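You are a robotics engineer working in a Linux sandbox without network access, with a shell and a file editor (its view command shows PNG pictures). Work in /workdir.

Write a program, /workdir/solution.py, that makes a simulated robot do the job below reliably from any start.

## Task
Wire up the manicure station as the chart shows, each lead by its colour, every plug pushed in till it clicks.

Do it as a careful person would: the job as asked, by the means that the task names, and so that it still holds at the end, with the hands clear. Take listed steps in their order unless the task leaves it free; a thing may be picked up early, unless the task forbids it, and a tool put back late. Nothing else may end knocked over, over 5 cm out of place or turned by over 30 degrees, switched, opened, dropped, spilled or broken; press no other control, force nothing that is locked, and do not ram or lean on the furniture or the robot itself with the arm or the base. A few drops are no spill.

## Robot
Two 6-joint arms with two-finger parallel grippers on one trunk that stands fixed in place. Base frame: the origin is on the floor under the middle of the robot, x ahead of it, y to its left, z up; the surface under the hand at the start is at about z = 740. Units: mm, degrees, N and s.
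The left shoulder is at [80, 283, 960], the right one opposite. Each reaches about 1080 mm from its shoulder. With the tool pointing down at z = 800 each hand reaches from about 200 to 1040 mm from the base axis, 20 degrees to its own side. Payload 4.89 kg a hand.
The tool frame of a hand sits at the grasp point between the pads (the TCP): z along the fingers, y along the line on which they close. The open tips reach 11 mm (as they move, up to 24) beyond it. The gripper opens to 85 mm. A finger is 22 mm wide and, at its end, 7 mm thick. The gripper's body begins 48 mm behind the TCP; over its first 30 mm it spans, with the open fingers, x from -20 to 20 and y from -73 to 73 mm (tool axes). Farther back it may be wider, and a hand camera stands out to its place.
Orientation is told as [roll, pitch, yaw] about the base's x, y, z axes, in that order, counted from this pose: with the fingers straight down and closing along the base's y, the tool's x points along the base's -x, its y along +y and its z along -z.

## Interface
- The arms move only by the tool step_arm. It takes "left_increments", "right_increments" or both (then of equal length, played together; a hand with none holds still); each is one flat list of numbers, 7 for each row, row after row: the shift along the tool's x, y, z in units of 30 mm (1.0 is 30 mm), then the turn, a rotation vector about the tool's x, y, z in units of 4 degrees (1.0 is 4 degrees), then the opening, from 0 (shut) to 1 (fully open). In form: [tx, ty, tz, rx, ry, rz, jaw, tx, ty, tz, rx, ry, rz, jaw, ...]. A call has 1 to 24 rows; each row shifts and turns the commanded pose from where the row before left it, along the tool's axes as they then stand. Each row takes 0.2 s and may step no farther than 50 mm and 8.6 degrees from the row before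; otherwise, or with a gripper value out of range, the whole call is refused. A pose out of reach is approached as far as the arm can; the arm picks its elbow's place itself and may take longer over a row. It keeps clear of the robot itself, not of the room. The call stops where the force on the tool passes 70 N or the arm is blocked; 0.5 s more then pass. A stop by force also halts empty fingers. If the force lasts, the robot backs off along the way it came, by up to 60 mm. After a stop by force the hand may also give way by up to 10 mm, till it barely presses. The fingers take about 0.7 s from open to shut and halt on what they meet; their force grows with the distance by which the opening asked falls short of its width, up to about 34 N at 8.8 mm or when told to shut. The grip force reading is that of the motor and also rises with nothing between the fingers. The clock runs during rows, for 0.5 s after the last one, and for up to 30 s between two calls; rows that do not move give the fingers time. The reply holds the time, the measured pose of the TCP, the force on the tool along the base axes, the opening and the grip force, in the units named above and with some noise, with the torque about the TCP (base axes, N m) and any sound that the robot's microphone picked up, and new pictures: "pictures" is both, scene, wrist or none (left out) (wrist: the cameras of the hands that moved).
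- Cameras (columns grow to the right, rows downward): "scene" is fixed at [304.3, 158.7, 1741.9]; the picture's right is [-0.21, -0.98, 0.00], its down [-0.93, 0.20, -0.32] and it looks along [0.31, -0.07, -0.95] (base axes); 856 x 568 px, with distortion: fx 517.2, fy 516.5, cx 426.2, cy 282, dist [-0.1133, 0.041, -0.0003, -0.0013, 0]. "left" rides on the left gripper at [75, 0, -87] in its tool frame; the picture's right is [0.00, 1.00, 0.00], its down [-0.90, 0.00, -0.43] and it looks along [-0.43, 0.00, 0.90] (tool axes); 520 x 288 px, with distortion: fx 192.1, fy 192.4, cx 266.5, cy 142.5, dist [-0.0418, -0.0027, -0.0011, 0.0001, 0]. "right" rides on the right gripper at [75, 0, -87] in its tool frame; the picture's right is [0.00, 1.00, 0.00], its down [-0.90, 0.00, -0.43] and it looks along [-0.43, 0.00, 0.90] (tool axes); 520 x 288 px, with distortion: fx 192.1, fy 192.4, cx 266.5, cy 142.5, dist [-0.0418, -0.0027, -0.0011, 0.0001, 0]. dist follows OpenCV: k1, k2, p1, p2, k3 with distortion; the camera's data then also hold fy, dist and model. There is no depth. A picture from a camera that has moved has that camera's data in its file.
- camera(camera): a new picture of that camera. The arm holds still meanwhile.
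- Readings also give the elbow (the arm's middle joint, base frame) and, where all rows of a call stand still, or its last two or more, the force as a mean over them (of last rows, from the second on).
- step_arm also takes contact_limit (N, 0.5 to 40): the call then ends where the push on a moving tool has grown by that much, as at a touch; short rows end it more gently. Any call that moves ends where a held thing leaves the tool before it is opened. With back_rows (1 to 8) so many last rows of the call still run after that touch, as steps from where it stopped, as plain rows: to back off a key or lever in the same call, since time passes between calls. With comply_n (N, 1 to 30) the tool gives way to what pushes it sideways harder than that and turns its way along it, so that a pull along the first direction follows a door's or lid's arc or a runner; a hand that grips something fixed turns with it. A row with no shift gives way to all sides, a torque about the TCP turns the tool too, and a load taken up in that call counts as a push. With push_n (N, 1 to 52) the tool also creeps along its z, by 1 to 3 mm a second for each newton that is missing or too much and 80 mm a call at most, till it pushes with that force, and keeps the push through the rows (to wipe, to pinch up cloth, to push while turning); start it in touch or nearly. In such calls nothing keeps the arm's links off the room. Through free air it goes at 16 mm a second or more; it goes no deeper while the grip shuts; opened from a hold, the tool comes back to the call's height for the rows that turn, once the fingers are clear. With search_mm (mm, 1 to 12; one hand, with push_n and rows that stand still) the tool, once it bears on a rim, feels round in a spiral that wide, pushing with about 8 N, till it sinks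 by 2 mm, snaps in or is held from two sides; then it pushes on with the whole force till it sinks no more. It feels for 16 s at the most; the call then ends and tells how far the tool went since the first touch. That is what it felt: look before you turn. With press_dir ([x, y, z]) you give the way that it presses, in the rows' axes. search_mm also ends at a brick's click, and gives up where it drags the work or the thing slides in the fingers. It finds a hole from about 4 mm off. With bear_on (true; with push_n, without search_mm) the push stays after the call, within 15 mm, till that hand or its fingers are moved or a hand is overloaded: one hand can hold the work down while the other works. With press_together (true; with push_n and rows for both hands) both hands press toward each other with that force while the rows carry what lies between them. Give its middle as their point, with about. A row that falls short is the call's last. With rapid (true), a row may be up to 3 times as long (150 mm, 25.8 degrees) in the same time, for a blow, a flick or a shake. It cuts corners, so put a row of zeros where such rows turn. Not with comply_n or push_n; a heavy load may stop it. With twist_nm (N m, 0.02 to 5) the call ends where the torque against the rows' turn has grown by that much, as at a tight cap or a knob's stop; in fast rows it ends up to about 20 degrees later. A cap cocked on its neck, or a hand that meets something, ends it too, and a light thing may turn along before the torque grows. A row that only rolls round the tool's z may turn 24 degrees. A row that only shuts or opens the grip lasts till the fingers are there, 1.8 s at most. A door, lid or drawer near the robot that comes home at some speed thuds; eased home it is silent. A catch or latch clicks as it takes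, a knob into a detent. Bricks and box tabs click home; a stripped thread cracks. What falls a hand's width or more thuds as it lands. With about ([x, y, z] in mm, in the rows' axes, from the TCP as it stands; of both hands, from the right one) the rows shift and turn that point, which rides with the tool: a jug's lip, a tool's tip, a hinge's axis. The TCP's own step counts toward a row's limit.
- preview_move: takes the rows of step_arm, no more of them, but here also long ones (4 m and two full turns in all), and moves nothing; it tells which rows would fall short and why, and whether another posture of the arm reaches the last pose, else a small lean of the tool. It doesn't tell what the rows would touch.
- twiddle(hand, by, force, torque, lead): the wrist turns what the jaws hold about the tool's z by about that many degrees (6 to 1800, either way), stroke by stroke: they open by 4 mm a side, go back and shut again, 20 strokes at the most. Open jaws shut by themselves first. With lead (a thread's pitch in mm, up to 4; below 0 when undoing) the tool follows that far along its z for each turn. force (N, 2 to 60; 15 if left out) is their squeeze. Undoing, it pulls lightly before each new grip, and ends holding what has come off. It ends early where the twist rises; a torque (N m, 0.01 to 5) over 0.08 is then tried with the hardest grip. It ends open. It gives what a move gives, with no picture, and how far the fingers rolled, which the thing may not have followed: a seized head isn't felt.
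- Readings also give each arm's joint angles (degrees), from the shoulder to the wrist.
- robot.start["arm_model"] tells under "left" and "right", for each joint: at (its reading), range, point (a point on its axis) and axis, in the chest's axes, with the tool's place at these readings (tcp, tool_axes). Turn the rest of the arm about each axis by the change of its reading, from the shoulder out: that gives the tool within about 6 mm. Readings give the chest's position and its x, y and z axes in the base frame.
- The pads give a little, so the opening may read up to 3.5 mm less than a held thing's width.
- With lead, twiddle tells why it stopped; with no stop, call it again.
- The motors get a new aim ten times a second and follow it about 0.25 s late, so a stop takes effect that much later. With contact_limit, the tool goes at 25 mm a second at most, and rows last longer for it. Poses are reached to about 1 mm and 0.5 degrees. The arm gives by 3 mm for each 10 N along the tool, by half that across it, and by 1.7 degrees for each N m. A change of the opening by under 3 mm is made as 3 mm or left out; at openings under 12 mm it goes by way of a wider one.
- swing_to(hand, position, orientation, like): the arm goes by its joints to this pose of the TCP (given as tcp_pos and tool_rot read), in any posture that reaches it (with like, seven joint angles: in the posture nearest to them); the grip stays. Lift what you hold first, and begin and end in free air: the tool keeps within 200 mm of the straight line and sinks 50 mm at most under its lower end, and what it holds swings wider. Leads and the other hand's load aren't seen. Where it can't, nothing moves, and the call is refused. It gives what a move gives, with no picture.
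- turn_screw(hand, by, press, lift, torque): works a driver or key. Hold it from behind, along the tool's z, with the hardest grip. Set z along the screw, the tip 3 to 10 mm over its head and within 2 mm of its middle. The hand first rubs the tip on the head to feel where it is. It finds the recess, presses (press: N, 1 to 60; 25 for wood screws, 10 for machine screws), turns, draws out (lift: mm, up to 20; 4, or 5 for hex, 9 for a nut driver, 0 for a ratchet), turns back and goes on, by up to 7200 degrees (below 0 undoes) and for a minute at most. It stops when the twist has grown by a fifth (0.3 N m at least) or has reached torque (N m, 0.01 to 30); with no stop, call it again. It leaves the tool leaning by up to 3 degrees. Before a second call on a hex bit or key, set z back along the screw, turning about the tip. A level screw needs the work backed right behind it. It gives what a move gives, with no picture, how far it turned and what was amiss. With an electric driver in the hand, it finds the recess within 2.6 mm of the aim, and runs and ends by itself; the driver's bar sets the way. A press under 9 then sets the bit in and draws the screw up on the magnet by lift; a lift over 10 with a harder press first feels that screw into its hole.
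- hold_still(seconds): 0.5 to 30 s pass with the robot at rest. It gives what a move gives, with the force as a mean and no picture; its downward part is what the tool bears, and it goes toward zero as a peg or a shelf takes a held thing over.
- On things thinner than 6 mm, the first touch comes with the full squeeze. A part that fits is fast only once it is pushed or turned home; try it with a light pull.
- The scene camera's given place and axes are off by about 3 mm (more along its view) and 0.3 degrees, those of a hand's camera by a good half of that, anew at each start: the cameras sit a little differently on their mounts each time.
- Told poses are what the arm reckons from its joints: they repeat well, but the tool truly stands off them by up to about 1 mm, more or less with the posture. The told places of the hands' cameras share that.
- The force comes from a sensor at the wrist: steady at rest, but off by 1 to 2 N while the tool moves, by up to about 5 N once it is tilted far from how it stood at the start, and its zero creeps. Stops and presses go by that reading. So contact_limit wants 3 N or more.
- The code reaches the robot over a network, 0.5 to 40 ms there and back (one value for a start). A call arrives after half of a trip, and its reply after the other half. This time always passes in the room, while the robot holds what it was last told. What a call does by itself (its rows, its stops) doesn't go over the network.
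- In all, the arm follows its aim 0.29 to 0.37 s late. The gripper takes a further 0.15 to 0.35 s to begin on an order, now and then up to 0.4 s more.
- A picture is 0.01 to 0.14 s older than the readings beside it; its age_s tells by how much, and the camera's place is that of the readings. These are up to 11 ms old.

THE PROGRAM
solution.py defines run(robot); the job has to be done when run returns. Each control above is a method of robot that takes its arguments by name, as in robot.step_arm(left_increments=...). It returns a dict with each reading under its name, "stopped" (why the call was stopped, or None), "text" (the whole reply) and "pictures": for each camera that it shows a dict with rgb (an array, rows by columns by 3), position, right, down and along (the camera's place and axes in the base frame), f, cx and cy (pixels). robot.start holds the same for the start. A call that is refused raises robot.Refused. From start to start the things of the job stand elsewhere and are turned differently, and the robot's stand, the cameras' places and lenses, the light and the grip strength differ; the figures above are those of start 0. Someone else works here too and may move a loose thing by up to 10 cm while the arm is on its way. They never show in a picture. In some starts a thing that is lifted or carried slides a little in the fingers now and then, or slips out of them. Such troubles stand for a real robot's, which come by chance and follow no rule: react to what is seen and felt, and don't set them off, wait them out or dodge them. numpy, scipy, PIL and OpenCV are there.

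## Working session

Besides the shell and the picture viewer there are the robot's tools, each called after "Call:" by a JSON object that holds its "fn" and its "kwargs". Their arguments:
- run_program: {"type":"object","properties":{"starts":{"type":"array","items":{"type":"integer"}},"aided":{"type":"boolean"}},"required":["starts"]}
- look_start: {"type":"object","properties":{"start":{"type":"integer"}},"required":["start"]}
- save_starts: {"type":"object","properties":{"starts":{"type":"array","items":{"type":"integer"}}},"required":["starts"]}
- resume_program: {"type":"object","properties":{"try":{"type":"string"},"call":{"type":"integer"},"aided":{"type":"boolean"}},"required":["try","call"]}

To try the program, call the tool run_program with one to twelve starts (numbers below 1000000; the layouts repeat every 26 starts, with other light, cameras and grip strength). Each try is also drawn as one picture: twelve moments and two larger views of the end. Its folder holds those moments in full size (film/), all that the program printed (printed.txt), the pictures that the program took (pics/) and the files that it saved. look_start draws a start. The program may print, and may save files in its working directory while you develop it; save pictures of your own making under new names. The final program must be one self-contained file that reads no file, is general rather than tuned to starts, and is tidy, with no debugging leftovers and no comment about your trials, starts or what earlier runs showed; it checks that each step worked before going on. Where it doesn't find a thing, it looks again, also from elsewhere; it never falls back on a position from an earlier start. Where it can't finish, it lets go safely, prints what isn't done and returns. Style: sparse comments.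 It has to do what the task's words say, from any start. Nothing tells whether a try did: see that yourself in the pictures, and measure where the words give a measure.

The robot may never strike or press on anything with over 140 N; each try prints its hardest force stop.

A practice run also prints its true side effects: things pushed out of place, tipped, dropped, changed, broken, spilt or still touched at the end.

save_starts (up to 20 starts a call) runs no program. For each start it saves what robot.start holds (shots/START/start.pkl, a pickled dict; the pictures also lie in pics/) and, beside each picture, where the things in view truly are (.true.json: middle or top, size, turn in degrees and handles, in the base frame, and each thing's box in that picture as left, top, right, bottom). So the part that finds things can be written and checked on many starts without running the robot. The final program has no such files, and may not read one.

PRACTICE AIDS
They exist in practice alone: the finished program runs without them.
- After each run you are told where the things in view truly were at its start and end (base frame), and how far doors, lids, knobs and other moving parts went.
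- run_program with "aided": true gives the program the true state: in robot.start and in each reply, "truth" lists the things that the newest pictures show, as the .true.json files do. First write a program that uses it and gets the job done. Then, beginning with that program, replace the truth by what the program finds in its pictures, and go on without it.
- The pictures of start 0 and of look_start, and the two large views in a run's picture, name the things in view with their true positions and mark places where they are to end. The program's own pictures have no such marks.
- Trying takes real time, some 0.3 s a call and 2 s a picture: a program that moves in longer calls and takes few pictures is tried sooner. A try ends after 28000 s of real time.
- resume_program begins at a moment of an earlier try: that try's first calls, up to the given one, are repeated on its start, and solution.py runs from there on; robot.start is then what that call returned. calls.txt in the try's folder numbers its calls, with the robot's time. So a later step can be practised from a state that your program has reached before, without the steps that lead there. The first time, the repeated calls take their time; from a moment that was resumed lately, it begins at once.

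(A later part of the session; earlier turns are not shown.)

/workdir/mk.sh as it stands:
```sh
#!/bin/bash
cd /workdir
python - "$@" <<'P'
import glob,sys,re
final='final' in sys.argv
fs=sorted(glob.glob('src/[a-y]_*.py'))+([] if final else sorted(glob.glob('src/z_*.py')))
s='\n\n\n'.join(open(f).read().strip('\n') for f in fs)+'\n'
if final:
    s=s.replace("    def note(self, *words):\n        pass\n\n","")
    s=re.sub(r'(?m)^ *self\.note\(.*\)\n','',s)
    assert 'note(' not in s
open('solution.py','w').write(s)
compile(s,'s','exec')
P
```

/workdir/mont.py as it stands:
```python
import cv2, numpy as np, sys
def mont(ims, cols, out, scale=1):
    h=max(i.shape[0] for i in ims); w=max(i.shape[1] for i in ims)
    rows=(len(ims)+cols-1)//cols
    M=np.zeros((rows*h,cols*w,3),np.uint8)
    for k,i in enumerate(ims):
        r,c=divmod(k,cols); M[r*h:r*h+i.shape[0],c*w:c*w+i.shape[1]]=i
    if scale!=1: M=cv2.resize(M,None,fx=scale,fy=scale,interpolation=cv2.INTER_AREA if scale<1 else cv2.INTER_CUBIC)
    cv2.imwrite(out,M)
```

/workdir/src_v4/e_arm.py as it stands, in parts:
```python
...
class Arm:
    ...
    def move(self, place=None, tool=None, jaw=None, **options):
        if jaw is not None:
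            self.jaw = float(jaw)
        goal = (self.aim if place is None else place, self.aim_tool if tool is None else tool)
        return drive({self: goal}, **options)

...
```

```bash
cd /workdir; sed -n 330,640p src/g_task.py; cat src/z_debug.py
```

```text
            self.whereabouts[colour] = hub + (left + right) / 2
            self.note("lane", colour, round(right), round(left), len(spreads[colour]))
            if self.anchor(colour) is None and self.relaid[colour] < 4 and not lane[0] < right < left < lane[1]:
                others = np.concatenate([spread for other, spread in spreads.items() if other != colour])
                strays[colour] = np.sum(np.abs(others - np.mean(lane)) < 55) // 30
        return min(strays, key=strays.get, default=None)

    def tries_at(self, grip):
        return sum(np.linalg.norm(place - grip.tcp) < 12 for place in self.shunned)

    def middle_grip(self, view, colour, plugs):
        choices = []
        for plug in plugs:
            clutter = self.clutter(view, colour, fit_plug(view, colour, plug), 40)
            for grip, _, length, cost in clutter.cable_grips(self.devices):
                if length > CABLE_LENGTH / 2 - 30:
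                    choices.append((cost + abs(length - CABLE_LENGTH / 2 - 24) + 40 * self.tries_at(grip), grip))
        return min(choices, key=lambda choice: choice[0])[1] if choices else None

    def lane(self, colour):
        """Where a waiting lead's plugs are to lie."""
        return np.array([self.rail - 80, self.devices["power hub"].place[1] + np.mean(LANES[colour]), TABLE])

    def hover(self, grip, goal):
        """Bring over a grip the hand that suits the way from there to the goal."""
        arm = self.arm_for(grip.tcp, goal)
        if arm.stretch(grip.tcp, grip.tool) > REACH:
            arm = self.arm_for(grip.tcp)
        self.take_over(arm, np.array([min(grip.tcp[0], self.rail - 100), grip.tcp[1], TABLE + 150]), grip.tool)
        return arm

    def relay(self, colour, plugs):
        middle = np.mean([plug.at([-110, 0, 0]) for plug in plugs], 0)
        arm = self.arm_for(middle, self.lane(colour))
        self.take_over(arm, np.array([min(middle[0], self.rail - 150), middle[1], TABLE + 150]), tool_for(0, 0))
        grip = self.middle_grip(arm.look(), colour, plugs)
        if grip is None:
            return self.rescue(colour)
        self.lay_out(colour, grip, plugs)

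    def lay_out(self, colour, grip, plugs):
        """Lift a lead by its middle till it hangs free, and lay it in its lane with the plugs toward the devices."""
        self.note("relay", colour, grip.tcp, round(grip.yaw))
        self.shunned.append(grip.tcp)
        across = tool_for(np.copysign(90, grip.yaw), 0)
        ground = self.lane(colour) + UP * SHUT_REACH
        arm = self.hover(grip, ground)
        between = np.mean([plug.place for plug in plugs], 0)
        between = np.array([min(between[0], self.rail - 100), between[1], ground[2]])
        with self.handling(arm):
            self.take(arm, grip)
            for share, height in ((0.25, 120), (1, 270)):
                arm.travel(arm.toward(grip.tcp + share * (between - grip.tcp) + UP * height), step=20)
            arm.travel(arm.toward(ground + [-20, 0, 270]), across, step=20, rest=5)
            for back, height in ((0, 225), (50, 185), (110, 125), (160, 60), (200, 4)):
                arm.travel(arm.toward(ground + [-back, 0, height]), step=12)

    def draw_out(self, arm, end, plug, body_grip):
        """Slide a crowded plug over the table to a bare place."""
        aside = (0, -90, 90)[self.setbacks[end.colour] % 3]
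        above = np.array([self.rail - 200, plug.place[1] + aside, TABLE + 130])
        view = arm.look(arm.toward(above), tool_for(0, 0), jaw=1)
        clutter = self.clutter(view, end.colour, plug, 40)
        plan = plan_draw(clutter, body_grip, self.devices, self.anchor(end.colour), self.shunned)
        if plan is None:
            return self.rescue(end.colour)
        self.in_vain[end.colour] += 1
        self.drag(end.colour, *plan, 5)

    def rescue(self, colour):
        """Take a lead that lies badly by a part that is flat on the table, and lay it out or pull it into the open."""
        self.in_vain[colour] = 0
        y, anchor, edge = self.last_seen(colour), self.anchor(colour), self.rail - TABLE_DEPTH
        views = [self.look_down(self.arm_at(y), back, y + aside) for back, aside in ((180, -80), (240, 0), (180, 80))]
        plane = lattice(np.arange(edge, self.rail - 10, 2), y + np.arange(-300, 301, 2), CABLE_Z)[:, :, 0]
        grips = [(grip, cost + 100 * self.tries_at(grip)) for grip, cost in heap_grips(views, colour, plane)]
        plugs = self.plugs_in(views, colour, (edge - 20, self.rail), (y - 300, y + 300)) if anchor is None else []
        self.note("rescue", colour, len(grips), plugs)
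        if grip := hanging_grip(grips, plugs, self.devices):
            return self.lay_out(colour, grip, plugs)
        goal = np.clip(self.lane(colour)[1], y - 80, y + 80) if anchor is None else anchor[1]
        plan = plan_tug(grips, np.array([self.rail - 150, goal, TABLE]), edge, self.devices, anchor)
        if plan is None:
            raise Setback(f"there is no room to take the {colour} lead")
        self.drag(colour, *plan, 25)
        self.whereabouts[colour] = goal

    def drag(self, colour, grip, release, height):
        self.note("draw", colour, grip.tcp, round(grip.yaw), release.tcp, round(release.yaw), grip.opening)
        self.shunned.append(grip.tcp)
        arm = self.hover(grip, release.tcp)
        with self.handling(arm):
            self.take(arm, grip)
            arm.move(arm.aim + UP * height)
            if arm.move(arm.toward(release.tcp + UP * height, release.tool), release.tool, step=5, contact_limit=3.5):
                arm.move(arm.aim + (grip.tcp - arm.aim) * 8 / np.linalg.norm(grip.tcp - arm.aim))
                raise Setback(f"the {colour} lead is caught")
            self.lay_down(arm)

    def carry(self, arm, end, plug):
        socket, pin = self.socket(end), PINS[end.colour]
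        body = np.array([*plug.place[:2], CARRY_Z])
        arm.travel(tcp_for(body, plug.yaw), step=15)
        body[0] = min(body[0], self.rail - BODY_HALF - pin - (22 if abs(plug.yaw) < 50 else 110))
        arm.travel(tcp_for(body, plug.yaw), step=15)
        if abs(plug.yaw) >= 50:
            arm.travel(tcp_for(body, 0), tool_for(0))
        above = socket.at([-BODY_HALF - pin - 22, 0, CARRY_Z - SOCKET_Z])
        arm.travel(tcp_for(above, socket.yaw), tool_for(socket.yaw), step=20)

    def push(self, arm, end, home, most):
        """Push a plug on in short steps, then ease off; tells if it clicked, and how far short of home it came."""
        axis = heading(self.socket(end).yaw)
        arm.move(rest=2)
        zero, arm.heard = arm.force, ""
        step = axis * 9
        for _ in range(24):
            stopped = arm.move(arm.aim + step, step=2.5)
            load = arm.force - zero
            push, short = -load @ axis, (home - arm.tcp) @ axis
            self.note("push", frame(self.socket(end).yaw) @ (arm.tcp - home), frame(self.socket(end).yaw) @ load, arm.heard)
            if "snap" in arm.heard or stopped or push > (most if short < ENTERED else 6) or short < -7:
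                break
            step = axis * np.clip((home - arm.aim) @ axis, 2.5, 9 if push < 10 else 4) + 0.15 * (load + push * axis)
        arm.move(arm.aim - axis * max(push - 2, 0) / STIFFNESS)
        return "snap" in arm.heard, short

    def plug_in(self, arm, end, plug, grip):
        socket, pin = self.socket(end), PINS[end.colour]
        axis = heading(socket.yaw)
        with self.handling(arm):
            raised = self.take(arm, grip)
            self.carry(arm, end, plug)
            before = tcp_for(socket.at([-BODY_HALF - pin - 22, 0, raised]), socket.yaw)
            view = arm.look(before, step=5, contact_limit=8)
            meant = Pose(arm.tcp - tcp_for(UP * raised, socket.yaw), socket.yaw)
            pitch, match = fit_held_plug(view, end.colour, meant)
            self.note("held", round(pitch, 1), round(match, 2))
            if not arm.holds(*BODY_WIDTHS) or match < 0.6:
                raise Setback(f"the {end.colour} plug has slid in the fingers")
            pitch *= not LEVEL[pin][0] < pitch < LEVEL[pin][1]
            home, tool = seating(socket, pin, pitch, TILT if end.device == "ring light" else 0)
            for lift in raised + np.array([0, -3, 3, -6]):
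                arm.settle(home + UP * lift - axis * (pin + 5), tool)
                if not arm.holds(*BODY_WIDTHS):
                    break
                clicked, short = self.push(arm, end, home + UP * lift, 38)
                if clicked or -4 < short < min(pin - 3.5, ENTERED):
                    (self.done if clicked else self.stuck).add(end)
                    return
                arm.move(home + UP * lift - axis * (pin + 5), step=4)
                if short < 0:
                    break
            arm.move(arm.aim - axis * 25)
            raise Setback(f"the {end.colour} plug missed the {end.device}'s socket")

    def lay_down(self, arm):
        if arm.jaw == 0 and arm.holds(0.5, 19):
            arm.move(np.array([*arm.aim[:2], TABLE + SHUT_REACH + 3]), step=5, contact_limit=6)

    @contextmanager
    def handling(self, arm):
        """Whatever happens within, the hand lets go and comes up afterwards; after a setback it first puts down."""
        try:
            yield
        except Setback:
            self.lay_down(arm)
            raise
        finally:
            arm.move(jaw=min(arm.opening + 11, 30) / FULL_OPENING if arm.jaw < 0.1 else arm.jaw)
            arm.move(arm.aim + UP * 30, step=15)
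            clear = np.array([min(arm.aim[0], self.rail - 70), arm.aim[1], max(arm.aim[2], TABLE + 150)])
            arm.move(clear, jaw=max(arm.jaw, 0.4), step=30)

    def connect(self, plug, end):
        self.note("job", plug, *end)
        arm = self.carrier(plug, end)
        if arm is None:
            return self.rescue(end.colour)
        self.approach(arm, end.device, self.aside(end))
        self.back_against_rail(arm, end.device)
        view, plug = self.examine(arm, end.colour, plug)
        clutter = self.clutter(view, end.colour, plug, 12)
        grip = clutter.body_grip(self.devices)
        if grip and clutter.lifts_clear() and end not in self.awkward:
            self.awkward.add(end)
            self.plug_in(arm, end, plug, grip)
            self.in_vain[end.colour] = 0 if end in self.done else self.in_vain[end.colour] + 1
        else:
            grip = None if end in self.awkward else grip
            self.awkward.discard(end)
            self.draw_out(arm, end, plug, grip)

    def advance(self, colour, stray):
        """One step with a lead: bring it to its lane, set it straight, or plug one of its ends in."""
        ends = [end for end in WIRING if end.colour == colour and end not in self.seated]
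        plugs = self.search(colour, len(ends)) if self.in_vain[colour] < 4 else []
        untidy = len(ends) == 2 and not lies_neatly(plugs) and self.relaid[colour] < 7
        self.relaid[colour] += stray or untidy
        if stray and plugs:
            self.relay(colour, plugs)
        elif untidy or not plugs:
            self.rescue(colour)
        else:
            self.connect(*self.choose(plugs, ends))

    def gap(self, view, end):
        """How far a plug stands out of its socket; None if there is none in it."""
        gap, aside, match = fit_seated_plug(view, end.colour, self.socket(end))
        self.note("gap", *end, round(gap, 1), round(aside, 1), round(match, 2))
        if match < 0.6 or abs(aside) > 12:
            return None
        if abs(aside) > 3:
            # The plug marks its socket better than a faint label does.
            self.devices[end.device].place = self.devices[end.device].at([0, aside, 0])
        return gap

    def press_home(self, end):
        """Push a plug that sticks in its socket from behind, with the fingers shut round its sleeve."""
        arm = self.arm_at(self.socket(end).place[1])
        self.approach(arm, end.device, self.aside(end))
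        self.back_against_rail(arm, end.device)
        gap = self.gap(self.inspect(arm, end.device, self.aside(end)), end)
        if gap is None:
            return self.stuck.remove(end)
        socket = self.socket(end)
        home = tcp_for(socket.at([-2 * BODY_HALF - 7.5, 0, -3]), socket.yaw)
        start = home - heading(socket.yaw) * (gap + 5)
        arm.travel(start + UP * 45, tool_for(socket.yaw), 18 / FULL_OPENING)
        with self.handling(arm):
            if arm.move(start, step=4, contact_limit=5):
                raise Setback("something lies under the fingers")
            arm.move(jaw=7 / FULL_OPENING)
            clicked, short = self.push(arm, end, home, 52)
        if not clicked and short < -7:
            return self.stuck.remove(end)
        if not clicked:
            # A jammed plug looks almost like a latched one, so a silent plug counts as home only after three presses.
            gap = self.gap(self.inspect(arm, end.device, self.aside(end)), end)
            if gap is None or abs(gap) > 3 or self.setbacks[end] < 2:
                raise Setback(f"the {end.colour} plug does not click into the {end.device}")
        self.stuck.remove(end)
        self.done.add(end)

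    def verify(self):
        """Look at every socket once more, and take those off the list whose plug has come out."""
        for name in KINDS:
            ends = [end for end in WIRING if end.device == name]
            middle = np.mean([self.aside(end) for end in ends])
            view = self.approach(self.arm_at(self.devices[name].place[1]), name, middle)
            for end in ends:
                gap = self.gap(view, end)
                if gap is None or gap > (8 if self.behind_rail(name) else 5):
                    self.done.remove(end)
                    self.stuck.add(end)
                    self.surveyed &= not self.behind_rail(name)

    def work(self):
        for _ in range(MOST_ROUNDS):
            subject = None
            try:
                if not self.surveyed:
                    self.survey()
                    self.square_devices()
                stuck = [end for end in WIRING if end in self.stuck and self.setbacks[end] < 5]
                if len(self.done) == len(WIRING):
                    self.verify()
                    if self.stuck:
                        continue
                    if not self.lamp_home or self.behind_rail(LAMP) or self.setbacks[LAMP] > 1:
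                        return
                    subject = LAMP
                    self.carry_lamp(self.lamp_home)
                elif stuck:
                    subject = stuck[0]
                    self.press_home(subject)
                elif len(self.seated) < len(WIRING):
                    subject = self.next_lead()
                    stray = self.stray_lead() if self.anchor(subject) is None else None
                    subject = stray or subject
                    self.advance(subject, stray is not None)
                else:
                    return
            except (Setback, ValueError, cv2.error) as setback:
                print("Setback:", setback)
                self.note("SETBACK", setback)
                self.setbacks[subject] += 1
                self.in_vain[subject] += 2
                if sum(self.setbacks.values()) >= MOST_SETBACKS:
                    return


def run(robot):
    station = Station(robot)
    station.work()
    drive({arm: (np.array([540.0, 300.0 * arm.outward, 1000.0]), tool_for(0, 10)) for arm in station.arms})
    for end in WIRING:
        if end not in station.done:
            print(f"Not done: the {end.colour} lead to {end.label} on the {end.device}")
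    if station.lamp_home and not station.behind_rail(LAMP):
        print("Not done: putting the curing lamp back behind the rail")
import pickle as _pk, time as _time, traceback as _tb
np.set_printoptions(precision=1, suppress=True)
_LOG = open("log.txt", "w"); _N = [0, 0.0]; _C = Counter(); _T0 = _time.time()
Pose.__repr__ = lambda p: f"<{p.place[0]:.1f},{p.place[1]:.1f} {p.yaw:.1f} s{p.score:.2f}>"
def _note(self, *w):
    print(f"[{_N[0]} t{_N[1]:.0f}]", *w, file=_LOG, flush=True)
    _C[w[0]] += 1
Station.note = _note
_view = Arm.view
def _v(self):
    v = _view(self); pic = self.picture
    if pic: _pk.dump(({k: x for k, x in pic.items()}, self.tcp, self.tool, self.opening, self.shift), open(f"v{_N[0]:03d}_{self.side}.pkl", "wb"))
    return v
Arm.view = _v
class _Robot:
    def __init__(s, r): s._r = r
    def __getattr__(s, k):
        f = getattr(s._r, k)
        if k in ("start", "Refused"): return f
        def g(**kw):
            _N[0] += 1; o = f(**kw); _N[1] = o.get("time", _N[1])
            if o.get("stopped"): _note(None, "stopped", o["stopped"][:110])
            if o.get("heard"): _note(None, "heard", o["heard"])
            if o.get("truth"): _pk.dump(o["truth"], open(f"t{_N[0]:03d}.pkl", "wb"))
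            return o
        return g
_run = run
def run(robot):
    try: _run(_Robot(robot))
    except Exception: _tb.print_exc(); print(_tb.format_exc(), file=_LOG, flush=True)
    print("setbacks", _C["SETBACK"], "draws", _C["draw"], "calls", _N[0], "sim", _N[1], "real", round(_time.time() - _T0))
```

```bash
cd /workdir; ls runs/034_start174; wc -l runs/034_start174/calls.txt; cut -c1-200 runs/034_start174/calls.txt | head -20; cat ushow.py
```

```text
calls.txt
film
film.png
pics
printed.txt
solution.py
546 runs/034_start174/calls.txt
1 2.0 s step_arm
2 3.7 s step_arm
3 5.3 s step_arm
4 14.7 s step_arm
5 15.9 s step_arm
6 18.1 s step_arm
7 19.6 s step_arm
8 21.6 s step_arm
9 22.4 s step_arm
10 23.3 s step_arm
11 24.3 s step_arm
12 25.7 s step_arm
13 27.4 s step_arm
14 28.9 s step_arm
15 30.3 s step_arm
16 31.2 s step_arm
17 32.0 s step_arm
18 32.9 s step_arm
19 33.9 s step_arm
20 35.1 s step_arm
import sys,glob,cv2
from mont import mont
d=sys.argv[1]; ims=[]
for n in sys.argv[3:]:
    f=glob.glob(f'/workdir/runs/{d}*/pics/{n}*.png')[0]
    i=cv2.imread(f)[::-1,::-1].copy(); cv2.putText(i,n,(3,i.shape[0]-6),0,.5,(255,255,255)); ims.append(i)
mont(ims,3,'/workdir/v/'+sys.argv[2]+'.png',1)
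```

```bash
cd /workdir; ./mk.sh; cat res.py
```

```text
# verdict per run from the logged truth: last seen pose of each device against its first, plug gaps
from dev import *
import sys
NAME={'curing lamp':'mini curing lamp','ring light':'desk ring light'}
for d in sorted(glob.glob('runs/'+sys.argv[1]),key=lambda d:int(d.split('start')[1])):
    first={};last={};gaps={}
    for f in sorted(glob.glob(d+'/t*.pkl')):
        T=pickle.load(open(f,'rb'))
        for t in T:
            if 'plug' not in t['name'] and 'lead' not in t['name']: first.setdefault(t['name'],t); last[t['name']]=t
    L=open(d+'/log.txt').read()
    mv={k.split()[-1]:(round(np.linalg.norm(np.subtract(last[k]['centre'],first[k]['centre']))),round(wrap(last[k]['yaw']-first[k]['yaw']))) for k in first}
    yaw={k.split()[-1]:wrap(last[k]['yaw']+90) for k in first if abs(wrap(last[k]['yaw']+90))>2}
    c=Counter(re.findall(r'\] (SETBACK|draw|relay|rescue|heard snap|heard thud|heard pop)',L))
    print(d[5:],'DONE' if 'Not done' not in open(d+'/printed.txt').read() else 'FAIL',dict(c),'maxmove',max(mv.items(),key=lambda kv:kv[1][0]),yaw)
```

Call:
{"fn": "run_program", "kwargs": {"starts": [174,175], "aided": true}}

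```text
start 174: the program ran to its end; ended at 747 s after 476 calls; force stops 0; side effects: none; picture: runs/035_start174/film.png
truly, at the start (base frame, mm): purple lead middle [686.0, 199.0, 743.0]; purple plug middle [804.0, 195.0, 746.0], turned -112.0 degrees; purple plug middle [775.0, 121.0, 746.0], turned -112.0 degrees; yellow lead middle [641.0, 376.0, 743.0]; yellow plug middle [758.0, 369.0, 746.0], turned -113.0 degrees; yellow plug middle [727.0, 295.0, 746.0], turned -113.0 degrees; green lead middle [597.0, -179.0, 743.0]; green plug middle [694.0, -115.0, 746.0], turned -77.0 degrees; green plug middle [716.0, -192.0, 746.0], turned -77.0 degrees; red lead middle [623.0, -40.0, 743.0]; red plug middle [713.0, 37.0, 746.0], turned -70.0 degrees; red plug middle [741.0, -38.0, 746.0], turned -70.0 degrees; blue lead middle [582.0, -230.0, 745.0]; blue plug middle [705.0, -265.0, 747.0], turned -123.0 degrees; blue plug middle [660.0, -330.0, 746.0], turned -122.0 degrees; drill unit middle [893.0, -251.0, 770.0], turned -96.0 degrees
truly, at the end (base frame, mm): purple lead middle [733.0, 196.0, 754.0]; purple plug middle [836.0, 299.0, 770.0], turned -91.0 degrees; purple plug middle [835.0, 100.0, 770.0], turned -90.0 degrees; yellow lead middle [727.0, 126.0, 756.0]; yellow plug middle [836.0, 60.0, 770.0], turned 90.0 degrees; yellow plug middle [836.0, 195.0, 770.0], turned 90.0 degrees; green lead middle [728.0, -45.0, 753.0]; green plug middle [837.0, 20.0, 770.0], turned -90.0 degrees; green plug middle [836.0, -107.0, 770.0], turned -90.0 degrees; red lead middle [734.0, -129.0, 754.0]; red plug middle [836.0, -20.0, 770.0], turned -90.0 degrees; red plug middle [836.0, -228.0, 770.0], turned -91.0 degrees; blue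 lead middle [727.0, -326.0, 755.0]; blue plug middle [847.0, -285.0, 770.0], turned -90.0 degrees; blue plug middle [847.0, -372.0, 770.0], turned -90.0 degrees; mini curing lamp middle [905.0, 346.0, 778.0], turned -89.0 degrees
setbacks 0 draws 0 calls 476 sim 746.6 real 944

start 175: the program ran to its end; ended at 665 s after 421 calls; force stops 0; side effects: none; picture: runs/035_start175/film.png
truly, at the start (base frame, mm): purple lead middle [732.0, 101.0, 743.0]; purple plug middle [850.0, 96.0, 746.0], turned -112.0 degrees; purple plug middle [820.0, 22.0, 746.0], turned -112.0 degrees; yellow lead middle [596.0, 171.0, 741.0]; yellow plug middle [709.0, 204.0, 746.0], turned -93.0 degrees; yellow plug middle [705.0, 124.0, 747.0], turned -93.0 degrees; green lead middle [719.0, -112.0, 743.0]; green plug middle [838.0, -105.0, 746.0], turned -108.0 degrees; green plug middle [812.0, -182.0, 746.0], turned -102.0 degrees; red lead middle [695.0, -82.0, 744.0]; red plug middle [810.0, -62.0, 746.0], turned -97.0 degrees; red plug middle [800.0, -138.0, 746.0], turned -102.0 degrees; blue lead middle [679.0, -305.0, 743.0]; blue plug middle [796.0, -252.0, 746.0], turned -84.0 degrees; blue plug middle [804.0, -332.0, 746.0], turned -84.0 degrees; drill unit middle [947.0, -340.0, 770.0], turned -87.0 degrees
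truly, at the end (base frame, mm): purple lead middle [782.0, 89.0, 754.0]; purple plug middle [887.0, 188.0, 770.0], turned -91.0 degrees; purple plug middle [887.0, 0.0, 770.0], turned -90.0 degrees; yellow lead middle [778.0, 21.0, 757.0]; yellow plug middle [886.0, -40.0, 770.0], turned 90.0 degrees; yellow plug middle [887.0, 95.0, 770.0], turned 91.0 degrees; green lead middle [777.0, -148.0, 753.0]; green plug middle [885.0, -80.0, 770.0], turned -90.0 degrees; green plug middle [887.0, -212.0, 770.0], turned -90.0 degrees; red lead middle [781.0, -220.0, 754.0]; red plug middle [886.0, -120.0, 770.0], turned -90.0 degrees; red plug middle [886.0, -310.0, 770.0], turned -90.0 degrees; blue lead middle [777.0, -419.0, 754.0]; blue plug middle [897.0, -366.0, 770.0], turned -90.0 degrees; blue plug middle [897.0, -475.0, 770.0], turned -90.0 degrees
setbacks 0 draws 0 calls 421 sim 665.4 real 829
```

```bash
cd /workdir; python3 res.py '035*'; ls runs/034_start174/pics/*.png | xargs -n1 basename | tr '\n' ' '; echo; ls runs/034_start175/pics/*.png | xargs -n1 basename | tr '\n' ' '; echo; cat runs/034_start174/pics/$(ls runs/034_start174/pics | grep json | sed -n 20p); grep -n "held\|snap\|job" runs/035_start174/log.txt | cut -c1-150
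```

```text
035_start174 DONE {'relay': 7, 'heard snap': 10} maxmove ('lamp', (19, -2)) {}
035_start175 DONE {'relay': 5, 'heard snap': 10} maxmove ('shaker', (25, -3)) {}
000_left.png 000_right.png 000_scene.png 001_left.png 001_right.png 002_left.png 002_right.png 003_left.png 003_right.png 007_left.png 015_left.png 025_left.png 029_right.png 038_right.png 042_right.png 052_right.png 054_left.png 054_right.png 057_right.png 060_right.png 083_left.png 083_right.png 086_left.png 088_left.png 112_left.png 112_right.png 115_left.png 117_left.png 140_left.png 140_right.png 142_right.png 143_right.png 146_left.png 170_left.png 170_right.png 172_right.png 174_right.png 194_left.png 194_right.png 197_right.png 199_right.png 200_right.png 209_right.png 226_right.png 228_right.png 229_right.png 238_right.png 252_left.png 252_right.png 254_right.png 256_right.png 257_right.png 258_right.png 268_right.png 280_right.png 282_right.png 283_right.png 291_right.png 301_left.png 301_right.png 303_left.png 305_right.png 307_right.png 316_right.png 329_right.png 331_right.png 332_right.png 344_right.png 358_right.png 360_right.png 376_right.png 378_right.png 379_right.png 397_right.png 399_right.png 400_right.png 418_right.png 420_right.png 421_right.png 440_left.png 440_right.png 442_left.png 444_left.png 445_left.png 457_left.png 472_left.png 474_left.png 493_left.png 495_left.png 496_left.png 497_left.png 513_left.png 515_left.png 516_left.png 526_left.png 537_left.png 537_right.png 539_left.png 541_left.png 542_left.png 552_left.png 564_left.png 565_left.png 567_left.png 568_left.png 577_left.png 588_left.png 590_left.png 592_right.png 593_right.png 595_right.png 597_right.png 599_right.png 
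000_left.png 000_right.png 000_scene.png 001_left.png 001_right.png 002_left.png 002_right.png 003_left.png 003_right.png 007_right.png 017_right.png 021_right.png 031_right.png 035_right.png 044_right.png 046_right.png 048_left.png 048_right.png 051_left.png 053_left.png 080_left.png 080_right.png 082_left.png 085_left.png 087_left.png 090_left.png 090_right.png 093_left.png 095_left.png 098_left.png 100_left.png 100_right.png 103_left.png 105_left.png 107_left.png 129_left.png 129_right.png 131_left.png 134_left.png 154_left.png 154_right.png 157_right.png 158_right.png 160_left.png 182_left.png 182_right.png 184_right.png 186_right.png 208_left.png 208_right.png 211_right.png 213_right.png 214_right.png 223_right.png 236_right.png 238_right.png 240_right.png 248_right.png 249_right.png 259_right.png 273_left.png 273_right.png 275_right.png 276_right.png 278_right.png 279_right.png 288_right.png 299_right.png 301_right.png 302_right.png 311_right.png 321_left.png 321_right.png 324_right.png 326_right.png 327_right.png 337_right.png 350_right.png 352_right.png 353_right.png 365_right.png 378_left.png 378_right.png 380_left.png 382_left.png 384_left.png 386_left.png 387_left.png 389_left.png 407_left.png 407_right.png 409_left.png 411_right.png 413_right.png 414_right.png 423_right.png 436_left.png 438_left.png 439_left.png 450_left.png 463_left.png 463_right.png 465_left.png 467_left.png 468_left.png 478_left.png 495_right.png 496_right.png 514_right.png 516_right.png 517_right.png 535_right.png 537_right.png 538_right.png 554_left.png 555_left.png 557_left.png 558_left.png 570_left.png 582_left.png 584_left.png 586_right.png 587_right.png 589_right.png 591_right.png 593_right.png 594_right.png 
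{"position": [506.7, -233.4, 976.5], "right": [0.0016, 1.0, -0.0001], "down": [0.9032, -0.0015, 0.4292], "along": [0.4292, -0.0008, -0.9032], "f": 192.1, "cx": 266.5, "cy": 142.5, "fy": 192.4, "dist": [-0.0418, -0.0027, -0.0011, 0.0001, 0], "model": "radial", "age_s": 0.094}92:[212 t366] job <768.8,-323.2 -15.9 s0.78> blue drill unit PEDAL
97:[223 t384] held -2.0 0.92
104:[234 t396] heard snap
105:[234 t396] push [-0.8  0.3  0.9] [-17.5  -1.2   2.5] snap
107:[241 t405] job <723.1,-404.6 -35.0 s0.83> blue foot pedal SIGNAL
112:[253 t422] held -1.2 0.97
118:[263 t434] heard snap
119:[263 t434] push [-0.5  0.   0.8] [-11.    0.2   0.5] snap
126:[270 t443] job <755.5,-44.4 -1.2 s0.77> green power hub SHAKER
131:[281 t460] held 3.4 0.97
133:[287 t466] heard snap
134:[287 t466] push [-0.7  0.4  0.5] [-9.  -2.2  2.4] snap
136:[293 t473] job <751.0,-112.8 -28.5 s0.77> green polish shaker POWER
141:[305 t490] held 5.4 0.95
143:[310 t496] heard snap
144:[310 t496] push [-2.7 -0.2  0.3] [-9.5 -1.1  0.9] snap
151:[318 t508] job <742.3,84.2 -2.6 s0.81> red drill unit POWER
156:[331 t532] held -0.7 0.98
159:[336 t538] heard snap
160:[336 t538] push [-1.4 -0.1  0.8] [-14.   -1.3   3.6] snap
162:[342 t545] job <743.6,82.6 73.8 s0.81> red power hub DRILL
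167:[356 t567] held 2.0 0.98
171:[364 t576] heard snap
172:[364 t576] push [-2.5 -0.8  0.9] [-18.7  -1.    1.8] snap
179:[371 t586] job <758.8,233.2 -2.6 s0.80> yellow power hub LIGHT
184:[382 t604] held -2.2 0.97
187:[387 t610] heard snap
188:[387 t610] push [-2.1  0.9  0.1] [-15.    2.7   0.3] snap
190:[393 t618] job <745.4,307.6 59.4 s0.79> yellow ring light POWER
195:[405 t638] held 0.3 0.96
198:[410 t644] heard snap
199:[410 t644] push [-1.5  0.4  0. ] [-13.9   2.1   3.8] snap
206:[417 t654] job <738.3,387.0 -3.0 s0.84> purple power hub LAMP
211:[429 t676] held 0.7 0.97
213:[435 t682] heard snap
214:[435 t682] push [-2.2  0.4  0.1] [-10.1   0.7   2.2] snap
216:[441 t691] job <750.5,381.5 68.6 s0.81> purple curing lamp POWER
221:[454 t712] held -2.0 0.95
223:[459 t718] heard snap
224:[459 t718] push [-1.9 -0.  -0.1] [-9.5 -0.1  1. ] snap
```

```bash
cd /workdir; tail -3 runs/034_start174/calls.txt; tail -3 runs/034_start175/calls.txt; awk '{print $4}' runs/034_start174/calls.txt | sort | uniq -c; python3 ushow.py 034_start174 a 331_ 332_ 344_ 358_ 360_ 376_ 379_ 397_ 400_ 418_ 421_ 440_right
```

```text
544 819.9 s step_arm
545 821.1 s step_arm
546 823.3 s step_arm
539 850.9 s step_arm
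540 852.0 s step_arm
541 854.7 s step_arm
    546 step_arm
```

View /workdir/v/a.png

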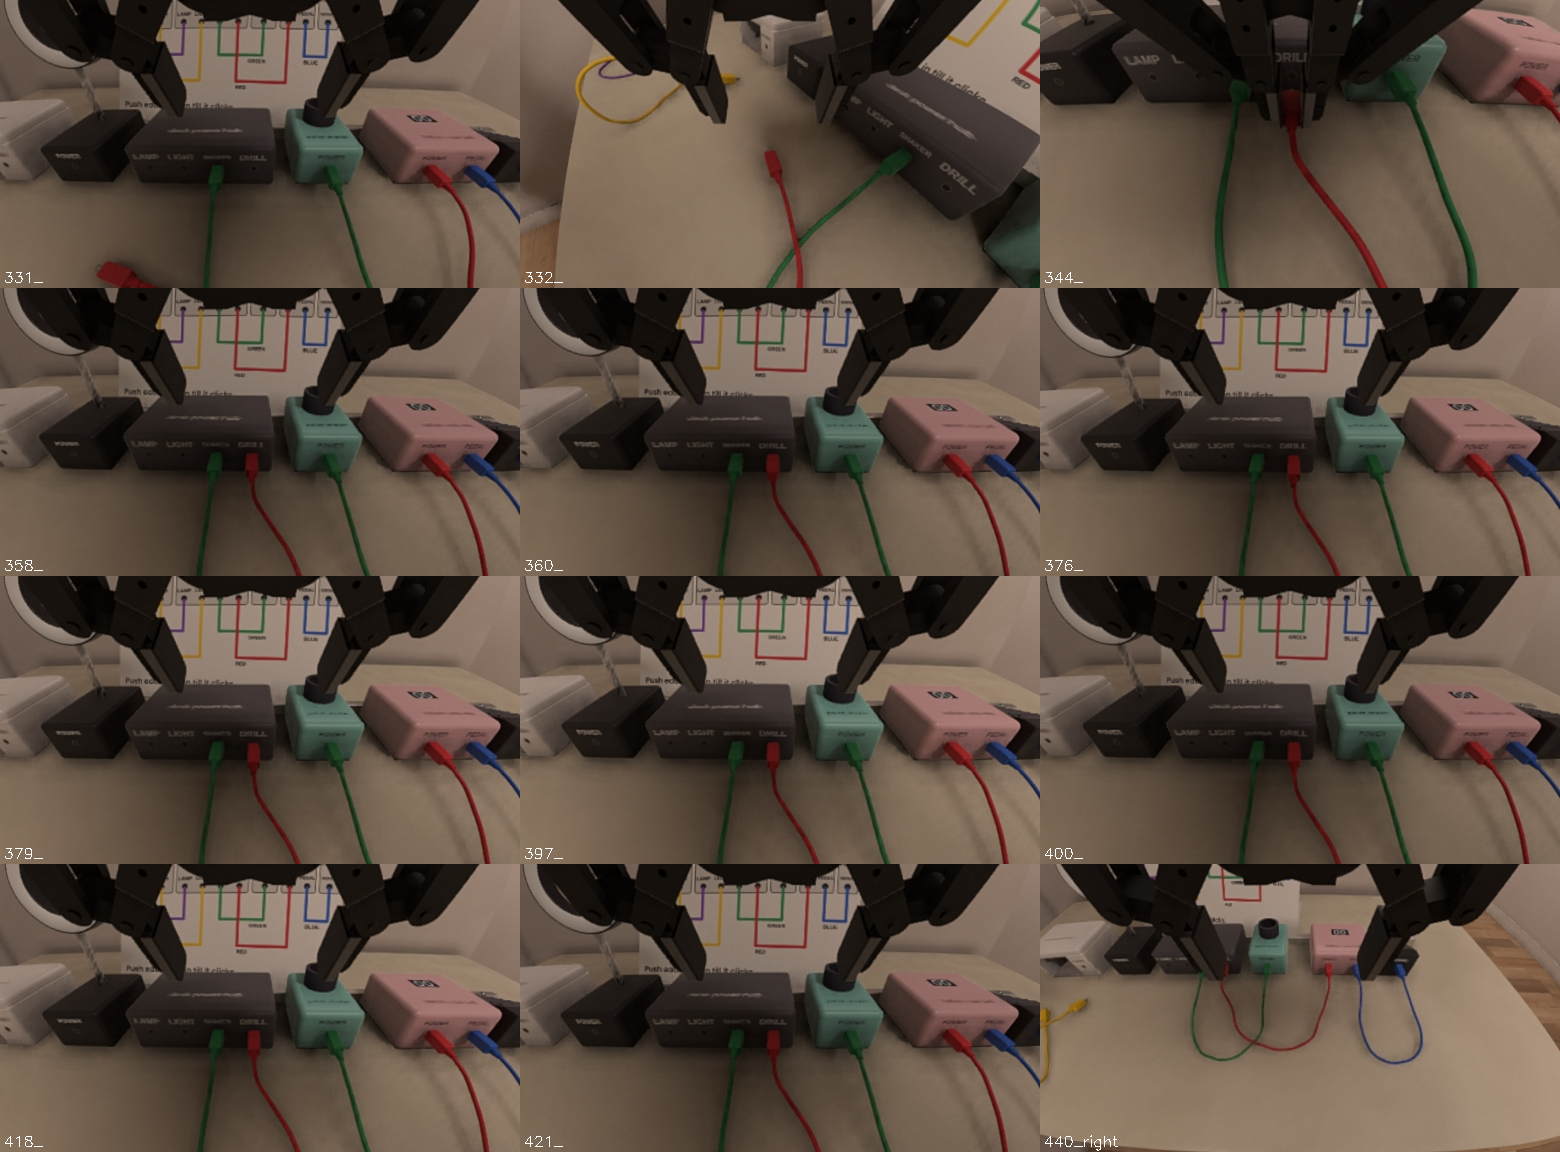

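```bash
cd /workdir; wc -l runs/035_start174/calls.txt; ls runs/035_start174/pics/*.png | xargs -n1 basename | tr '\n' ' ' | cut -c1-900; echo; ls runs/035_start174/v*.pkl | xargs -n1 basename | tr '\n' ' ' | cut -c1-900; echo; sed -n 300,400p runs/034_start174/calls.txt | awk '{printf "%s:%s ", $1, $2}'; cat z_exp_slip.py; grep -n "def seating" -A14 src/f_grips.py; grep -n "def tcp_for" -B12 -A8 src/f_grips.py
```

```text
476 runs/035_start174/calls.txt
000_left.png 000_right.png 000_scene.png 001_left.png 001_right.png 002_left.png 002_right.png 003_left.png 003_right.png 007_left.png 015_left.png 024_left.png 033_left.png 037_right.png 047_right.png 051_right.png 060_right.png 063_left.png 063_right.png 066_right.png 068_right.png 090_left.png 090_right.png 093_left.png 095_left.png 118_left.png 118_right.png 121_left.png 123_left.png 144_left.png 144_right.png 146_left.png 148_left.png 150_left.png 171_left.png 171_right.png 174_left.png 176_left.png 198_left.png 198_right.png 201_right.png 202_right.png 204_left.png 205_left.png 224_left.png 224_right.png 226_right.png 228_right.png 229_right.png 248_left.png 248_right.png 250_right.png 253_right.png 254_right.png 262_right.png 280_right.png 281_right.png 283_right.png 284_right.png 294_right.png 310_left.png 310_right.png 312_right.png 314_right.png 315_right.png 324_right.png 336_

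v001_left.pkl v001_right.pkl v002_left.pkl v002_right.pkl v003_left.pkl v003_right.pkl v005_left.pkl v012_left.pkl v019_left.pkl v027_left.pkl v030_right.pkl v038_right.pkl v041_right.pkl v049_right.pkl v051_left.pkl v051_right.pkl v053_right.pkl v055_right.pkl v072_left.pkl v072_right.pkl v074_left.pkl v076_left.pkl v095_left.pkl v095_right.pkl v097_left.pkl v099_left.pkl v117_left.pkl v117_right.pkl v120_left.pkl v122_left.pkl v141_left.pkl v141_right.pkl v143_left.pkl v145_left.pkl v165_left.pkl v165_right.pkl v168_right.pkl v171_left.pkl v188_left.pkl v188_right.pkl v190_right.pkl v193_right.pkl v210_left.pkl v210_right.pkl v212_right.pkl v214_right.pkl v215_right.pkl v223_right.pkl v241_right.pkl v243_right.pkl v244_right.pkl v253_right.pkl v268_left.pkl v268_right.pkl v270_right.pkl v272_right.pkl v273_right.pkl v281_right.pkl v293_right.pkl v295_right.pkl v296_right.pkl v305_right

300:472.0 301:472.9 302:474.2 303:475.6 304:476.6 305:477.7 306:478.7 307:479.8 308:480.8 309:481.6 310:483.3 311:484.3 312:485.6 313:487.3 314:488.5 315:489.9 316:492.0 317:495.0 318:496.2 319:497.5 320:498.9 321:500.0 322:501.0 323:502.0 324:503.1 325:504.1 326:505.1 327:506.0 328:507.6 329:508.7 330:509.9 331:511.2 332:512.6 333:513.8 334:515.3 335:517.3 336:520.3 337:521.6 338:522.8 339:524.2 340:525.3 341:526.3 342:527.4 343:528.4 344:529.4 345:530.5 346:531.5 347:532.5 348:534.1 349:535.1 350:536.4 351:538.2 352:539.7 353:540.9 354:542.3 355:544.4 356:547.4 357:548.7 358:549.9 359:551.4 360:552.4 361:553.4 362:554.5 363:555.5 364:556.5 365:557.6 366:558.6 367:559.5 368:561.1 369:562.1 370:563.4 371:564.6 372:566.1 373:567.3 374:568.8 375:570.8 376:573.8 377:575.1 378:576.3 379:579.1 380:580.1 381:581.1 382:582.2 383:583.2 384:584.3 385:585.3 386:586.3 387:587.4 388:588.2 389:589.9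 390:590.9 391:592.3 392:594.3 393:596.8 394:597.9 395:601.1 396:603.2 397:605.4 398:607.4 399:608.2 400:609.0 # Practice only: drop things on purpose and corrupt beliefs, to exercise the recovery code.
_R = {}
def _rng(self):
    return _R.setdefault("r", np.random.default_rng(int(abs(self.left.tcp[0] * 977) + self.robot.start["left_tcp_pos"][1] * 131) % 2**31))
_travel = Arm.travel
_budget = Counter()
def _tr(self, *a, **k):
    out = _travel(self, *a, **k)
    st = _R.get("st")
    if st and self.jaw == 0 and 1 < self.opening < 15 and self.tcp[2] > TABLE + 50:
        kind = "plug" if self.opening > 9 else "cable"
        if _budget[kind] < (3 if kind == "plug" else 2) and _rng(st).random() < (0.1 if kind == "plug" else 0.08):
            _budget[kind] += 1
            st.note("SLIP", kind, self.tcp)
            self.move(jaw=0.4); self.move(rest=3); self.move(jaw=0)
    return out
Arm.travel = _tr
_connect = Station.connect
def _co(self, plug, end):
    r = _rng(self)
    if _budget["plugpos"] < 2 and r.random() < 0.2:
        _budget["plugpos"] += 1
        d = heading(r.uniform(0, 360)) * r.uniform(40, 100); d[0] = min(d[0], self.rail - 40 - plug.place[0])
        self.note("FAKE plug", d); plug = Pose(plug.place + d, plug.yaw, plug.score)
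    elif _budget["dev"] < 1 and r.random() < 0.15:
        _budget["dev"] += 1
        d = np.array([0, r.choice([-1, 1]) * r.uniform(25, 100), 0])
        self.note("FAKE device", end.device, d); self.devices[end.device].place = self.devices[end.device].place + d
    return _connect(self, plug, end)
Station.connect = _co
_work = Station.work
def _w(self):
    _R["st"] = self
    _work(self)
Station.work = _w
29:def seating(socket, pin, pitch, least_tilt):
30-    """Where TCP and tool stand when a plug is home that lay pitched like this as the fingers shut."""
31-    tilt = np.clip(TILT - pitch, least_tilt, 2 * TILT)
32-    middle = UP * BODY_HALF * abs(np.sin(np.radians(pitch))) - tcp_for(np.zeros(3), 0)
33-    tip = pitched(middle + pitched([BODY_HALF + pin, 0, 0], pitch), tilt - TILT)
34-    return socket.at([pin, 0, 0] - tip), tool_for(socket.yaw, tilt)
35-
36-
37-def hand_fits(devices, tcp, tool, opening):
38-    """Whether fingers, body and camera of a hand in this pose keep clear of the devices."""
39-    half = opening / 2
40-    parts = np.vstack([corners((-11, 11), np.outer((-1, 1), (half, half + 8)).ravel(), SHUT_REACH),
41-                       corners((-12, 12), (-half - 16, 0, half + 16), (12, -12)),
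42-                       corners((-20, 20), (-half - 45, 0, half + 45), (-30, -60)),
43-                       corners((-45, 0, 45), (-45, 0, 45), (-80, -130, -180, -230)),
10-HEAP_WIDTHS = (0.5, 28.0)
11-
12-
13-def tool_for(yaw, tilt=TILT):
14-    return orientation(0, -tilt, yaw)
15-
16-
17-def level_tool(yaw, dip):
18-    """The fingers point ahead, dipping a little, and close from above and below."""
19-    return orientation(90 - dip, 0, yaw - 90)
20-
21-
22:def tcp_for(body, yaw):
23-    """Where the TCP stands while the tips hold a level plug whose body's middle is here."""
24-    lean = np.radians(TILT)
25-    beyond = SHUT_REACH - (PLUG_HALF - TIP_GAP - PAD_HALF * np.sin(lean)) / np.cos(lean)
26-    return body - GRIP_BACK * heading(yaw) - beyond * tool_for(yaw)[:, 2]
27-
28-
29-def seating(socket, pin, pitch, least_tilt):
30-    """Where TCP and tool stand when a plug is home that lay pitched like this as the fingers shut."""
```

```bash
cd /workdir; cat > src/z_exp.py <<'EOF'
def show(robot, tag, side="right", colour="red"):
    r = robot.camera(camera=side)
    for t in r["truth"]:
        if t["name"] in (colour + " plug", "power hub") or "hub" in t["name"]:
            print(tag, {k: v for k, v in t.items() if k not in ("box",)})
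def _run(robot):
    s = robot.start
    print({k: v for k, v in s.items() if k.startswith("right") or k in ("heard", "stopped", "time")})
    show(robot, "now")
EOF
./mk.sh; tail -12 solution.py; sed -n 1,11p src/f_grips.py
```

```text
    print("setbacks", _C["SETBACK"], "draws", _C["draw"], "calls", _N[0], "sim", _N[1], "real", round(_time.time() - _T0))


def show(robot, tag, side="right", colour="red"):
    r = robot.camera(camera=side)
    for t in r["truth"]:
        if t["name"] in (colour + " plug", "power hub") or "hub" in t["name"]:
            print(tag, {k: v for k, v in t.items() if k not in ("box",)})
def _run(robot):
    s = robot.start
    print({k: v for k, v in s.items() if k.startswith("right") or k in ("heard", "stopped", "time")})
    show(robot, "now")
TILT = 15.0
MOST_YAW = 135.0
GRIP_BACK = 4.0
TIP_GAP = 1.2
SHUT_REACH = 24.0
CABLE_LENGTH = 380.0
TABLE_DEPTH = 305.0
BODY_WIDTHS = (10.5, 14.5)
CABLE_WIDTHS = (0.5, 9.0)
HEAP_WIDTHS = (0.5, 28.0)
```

Call:
{"fn": "resume_program", "kwargs": {"try": "034_start174", "call": 308, "aided": true}}

```text
start 174: the program ran to its end; ended at 481 s after 1 calls; force stops 0; side effects: ms red lead a is still touched; picture: runs/036_start174/film.png
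truly, at the start (base frame, mm): purple lead middle [686.0, 199.0, 743.0]; purple plug middle [804.0, 195.0, 746.0], turned -112.0 degrees; purple plug middle [775.0, 121.0, 746.0], turned -112.0 degrees; yellow lead middle [641.0, 376.0, 743.0]; yellow plug middle [758.0, 369.0, 746.0], turned -113.0 degrees; yellow plug middle [727.0, 295.0, 746.0], turned -113.0 degrees; green lead middle [597.0, -179.0, 743.0]; green plug middle [694.0, -115.0, 746.0], turned -77.0 degrees; green plug middle [716.0, -192.0, 746.0], turned -77.0 degrees; red lead middle [623.0, -40.0, 743.0]; red plug middle [713.0, 37.0, 746.0], turned -70.0 degrees; red plug middle [741.0, -38.0, 746.0], turned -70.0 degrees; blue lead middle [582.0, -230.0, 745.0]; blue plug middle [705.0, -265.0, 747.0], turned -123.0 degrees; blue plug middle [660.0, -330.0, 746.0], turned -122.0 degrees; drill unit middle [893.0, -251.0, 770.0], turned -96.0 degrees
truly, at the end (base frame, mm): purple lead middle [638.0, 435.0, 743.0]; purple plug middle [758.0, 462.0, 746.0], turned -95.0 degrees; purple plug middle [739.0, 382.0, 746.0], turned -94.0 degrees; yellow lead middle [656.0, 254.0, 775.0]; yellow plug middle [738.0, 332.0, 746.0], turned 38.0 degrees; yellow plug middle [759.0, 263.0, 751.0], turned 4.0 degrees; green lead middle [727.0, -46.0, 753.0]; green plug middle [835.0, 20.0, 770.0], turned -89.0 degrees; green plug middle [835.0, -107.0, 770.0], turned -90.0 degrees; red lead middle [733.0, -130.0, 756.0]; red plug middle [833.0, -20.0, 772.0], turned -89.0 degrees; red plug middle [836.0, -229.0, 770.0], turned -91.0 degrees; blue lead middle [726.0, -326.0, 754.0]; blue plug middle [846.0, -285.0, 770.0], turned -90.0 degrees; blue plug middle [847.0, -372.0, 770.0], turned -90.0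 degrees; power hub middle [906.0, 40.0, 769.0], turned -90.0 degrees
{'stopped': None, 'time': 480.8, 'right_tcp_pos': [823.8, -19.2, 792.4], 'right_tool_rot': [-0.3, -13.0, 0.8], 'right_wrist_force': [-38.1, -1.8, 2.2], 'right_wrist_torque': [-0.08, 0.54, -0.05], 'right_grip_width': 12.9, 'right_gripper_force': 43.1, 'right_joint angles': [20.0, 57.7, 0.0, 59.8, 129.6, 94.5, 18.8], 'right_elbow': [394.9, -291.1, 1187.0], "right joints allow a turn about the tool's z of": [150.0, -190.0]}
now {'name': 'red plug', 'centre': [833.0, -20.0, 772.0], 'size': [13.0, 13.0, 48.0], 'yaw': -89.0, 'tilt': 84, 'foot_top_z': [763.0, 781.0]}
now {'name': 'red plug', 'centre': [836.0, -229.0, 770.0], 'size': [13.0, 13.0, 48.0], 'yaw': -91.0, 'tilt': 90, 'foot_top_z': [763.0, 777.0]}
now {'name': 'power hub', 'centre': [906.0, 40.0, 769.0], 'size': [170.0, 110.0, 58.0], 'yaw': -90.0, 'tilt': 0, 'foot_top_z': [740.0, 798.0]}
setbacks 0 draws 0 calls 1 sim 0.0 real 604
```

```bash
cd /workdir; cat > src/z_exp.py <<'EOF'
def show(robot, arm, tag, colour="red", y=-20):
    r = robot.camera(camera=arm.side)
    ts = [t for t in r["truth"] if t["name"] == colour + " plug" and abs(t["centre"][1] - y) < 15]
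    print(tag, arm.tcp, arm.force, repr(arm.heard), [(t["centre"], t["yaw"], t["tilt"]) for t in ts])
def _run(robot):
    arm = Arm(robot, "right"); arm.jaw = 0.0
    arm.aim_tool = arm.tool
    show(robot, arm, "now")
    arm.move(rest=2); show(robot, arm, "still")
    for d in ([0,0,-1],[0,0,-1],[0,0,-1],[0,0,-1]):
        arm.move(arm.aim + d); show(robot, arm, d)
        if "snap" in arm.heard: break
EOF
./mk.sh
```

```text
(no output)
```

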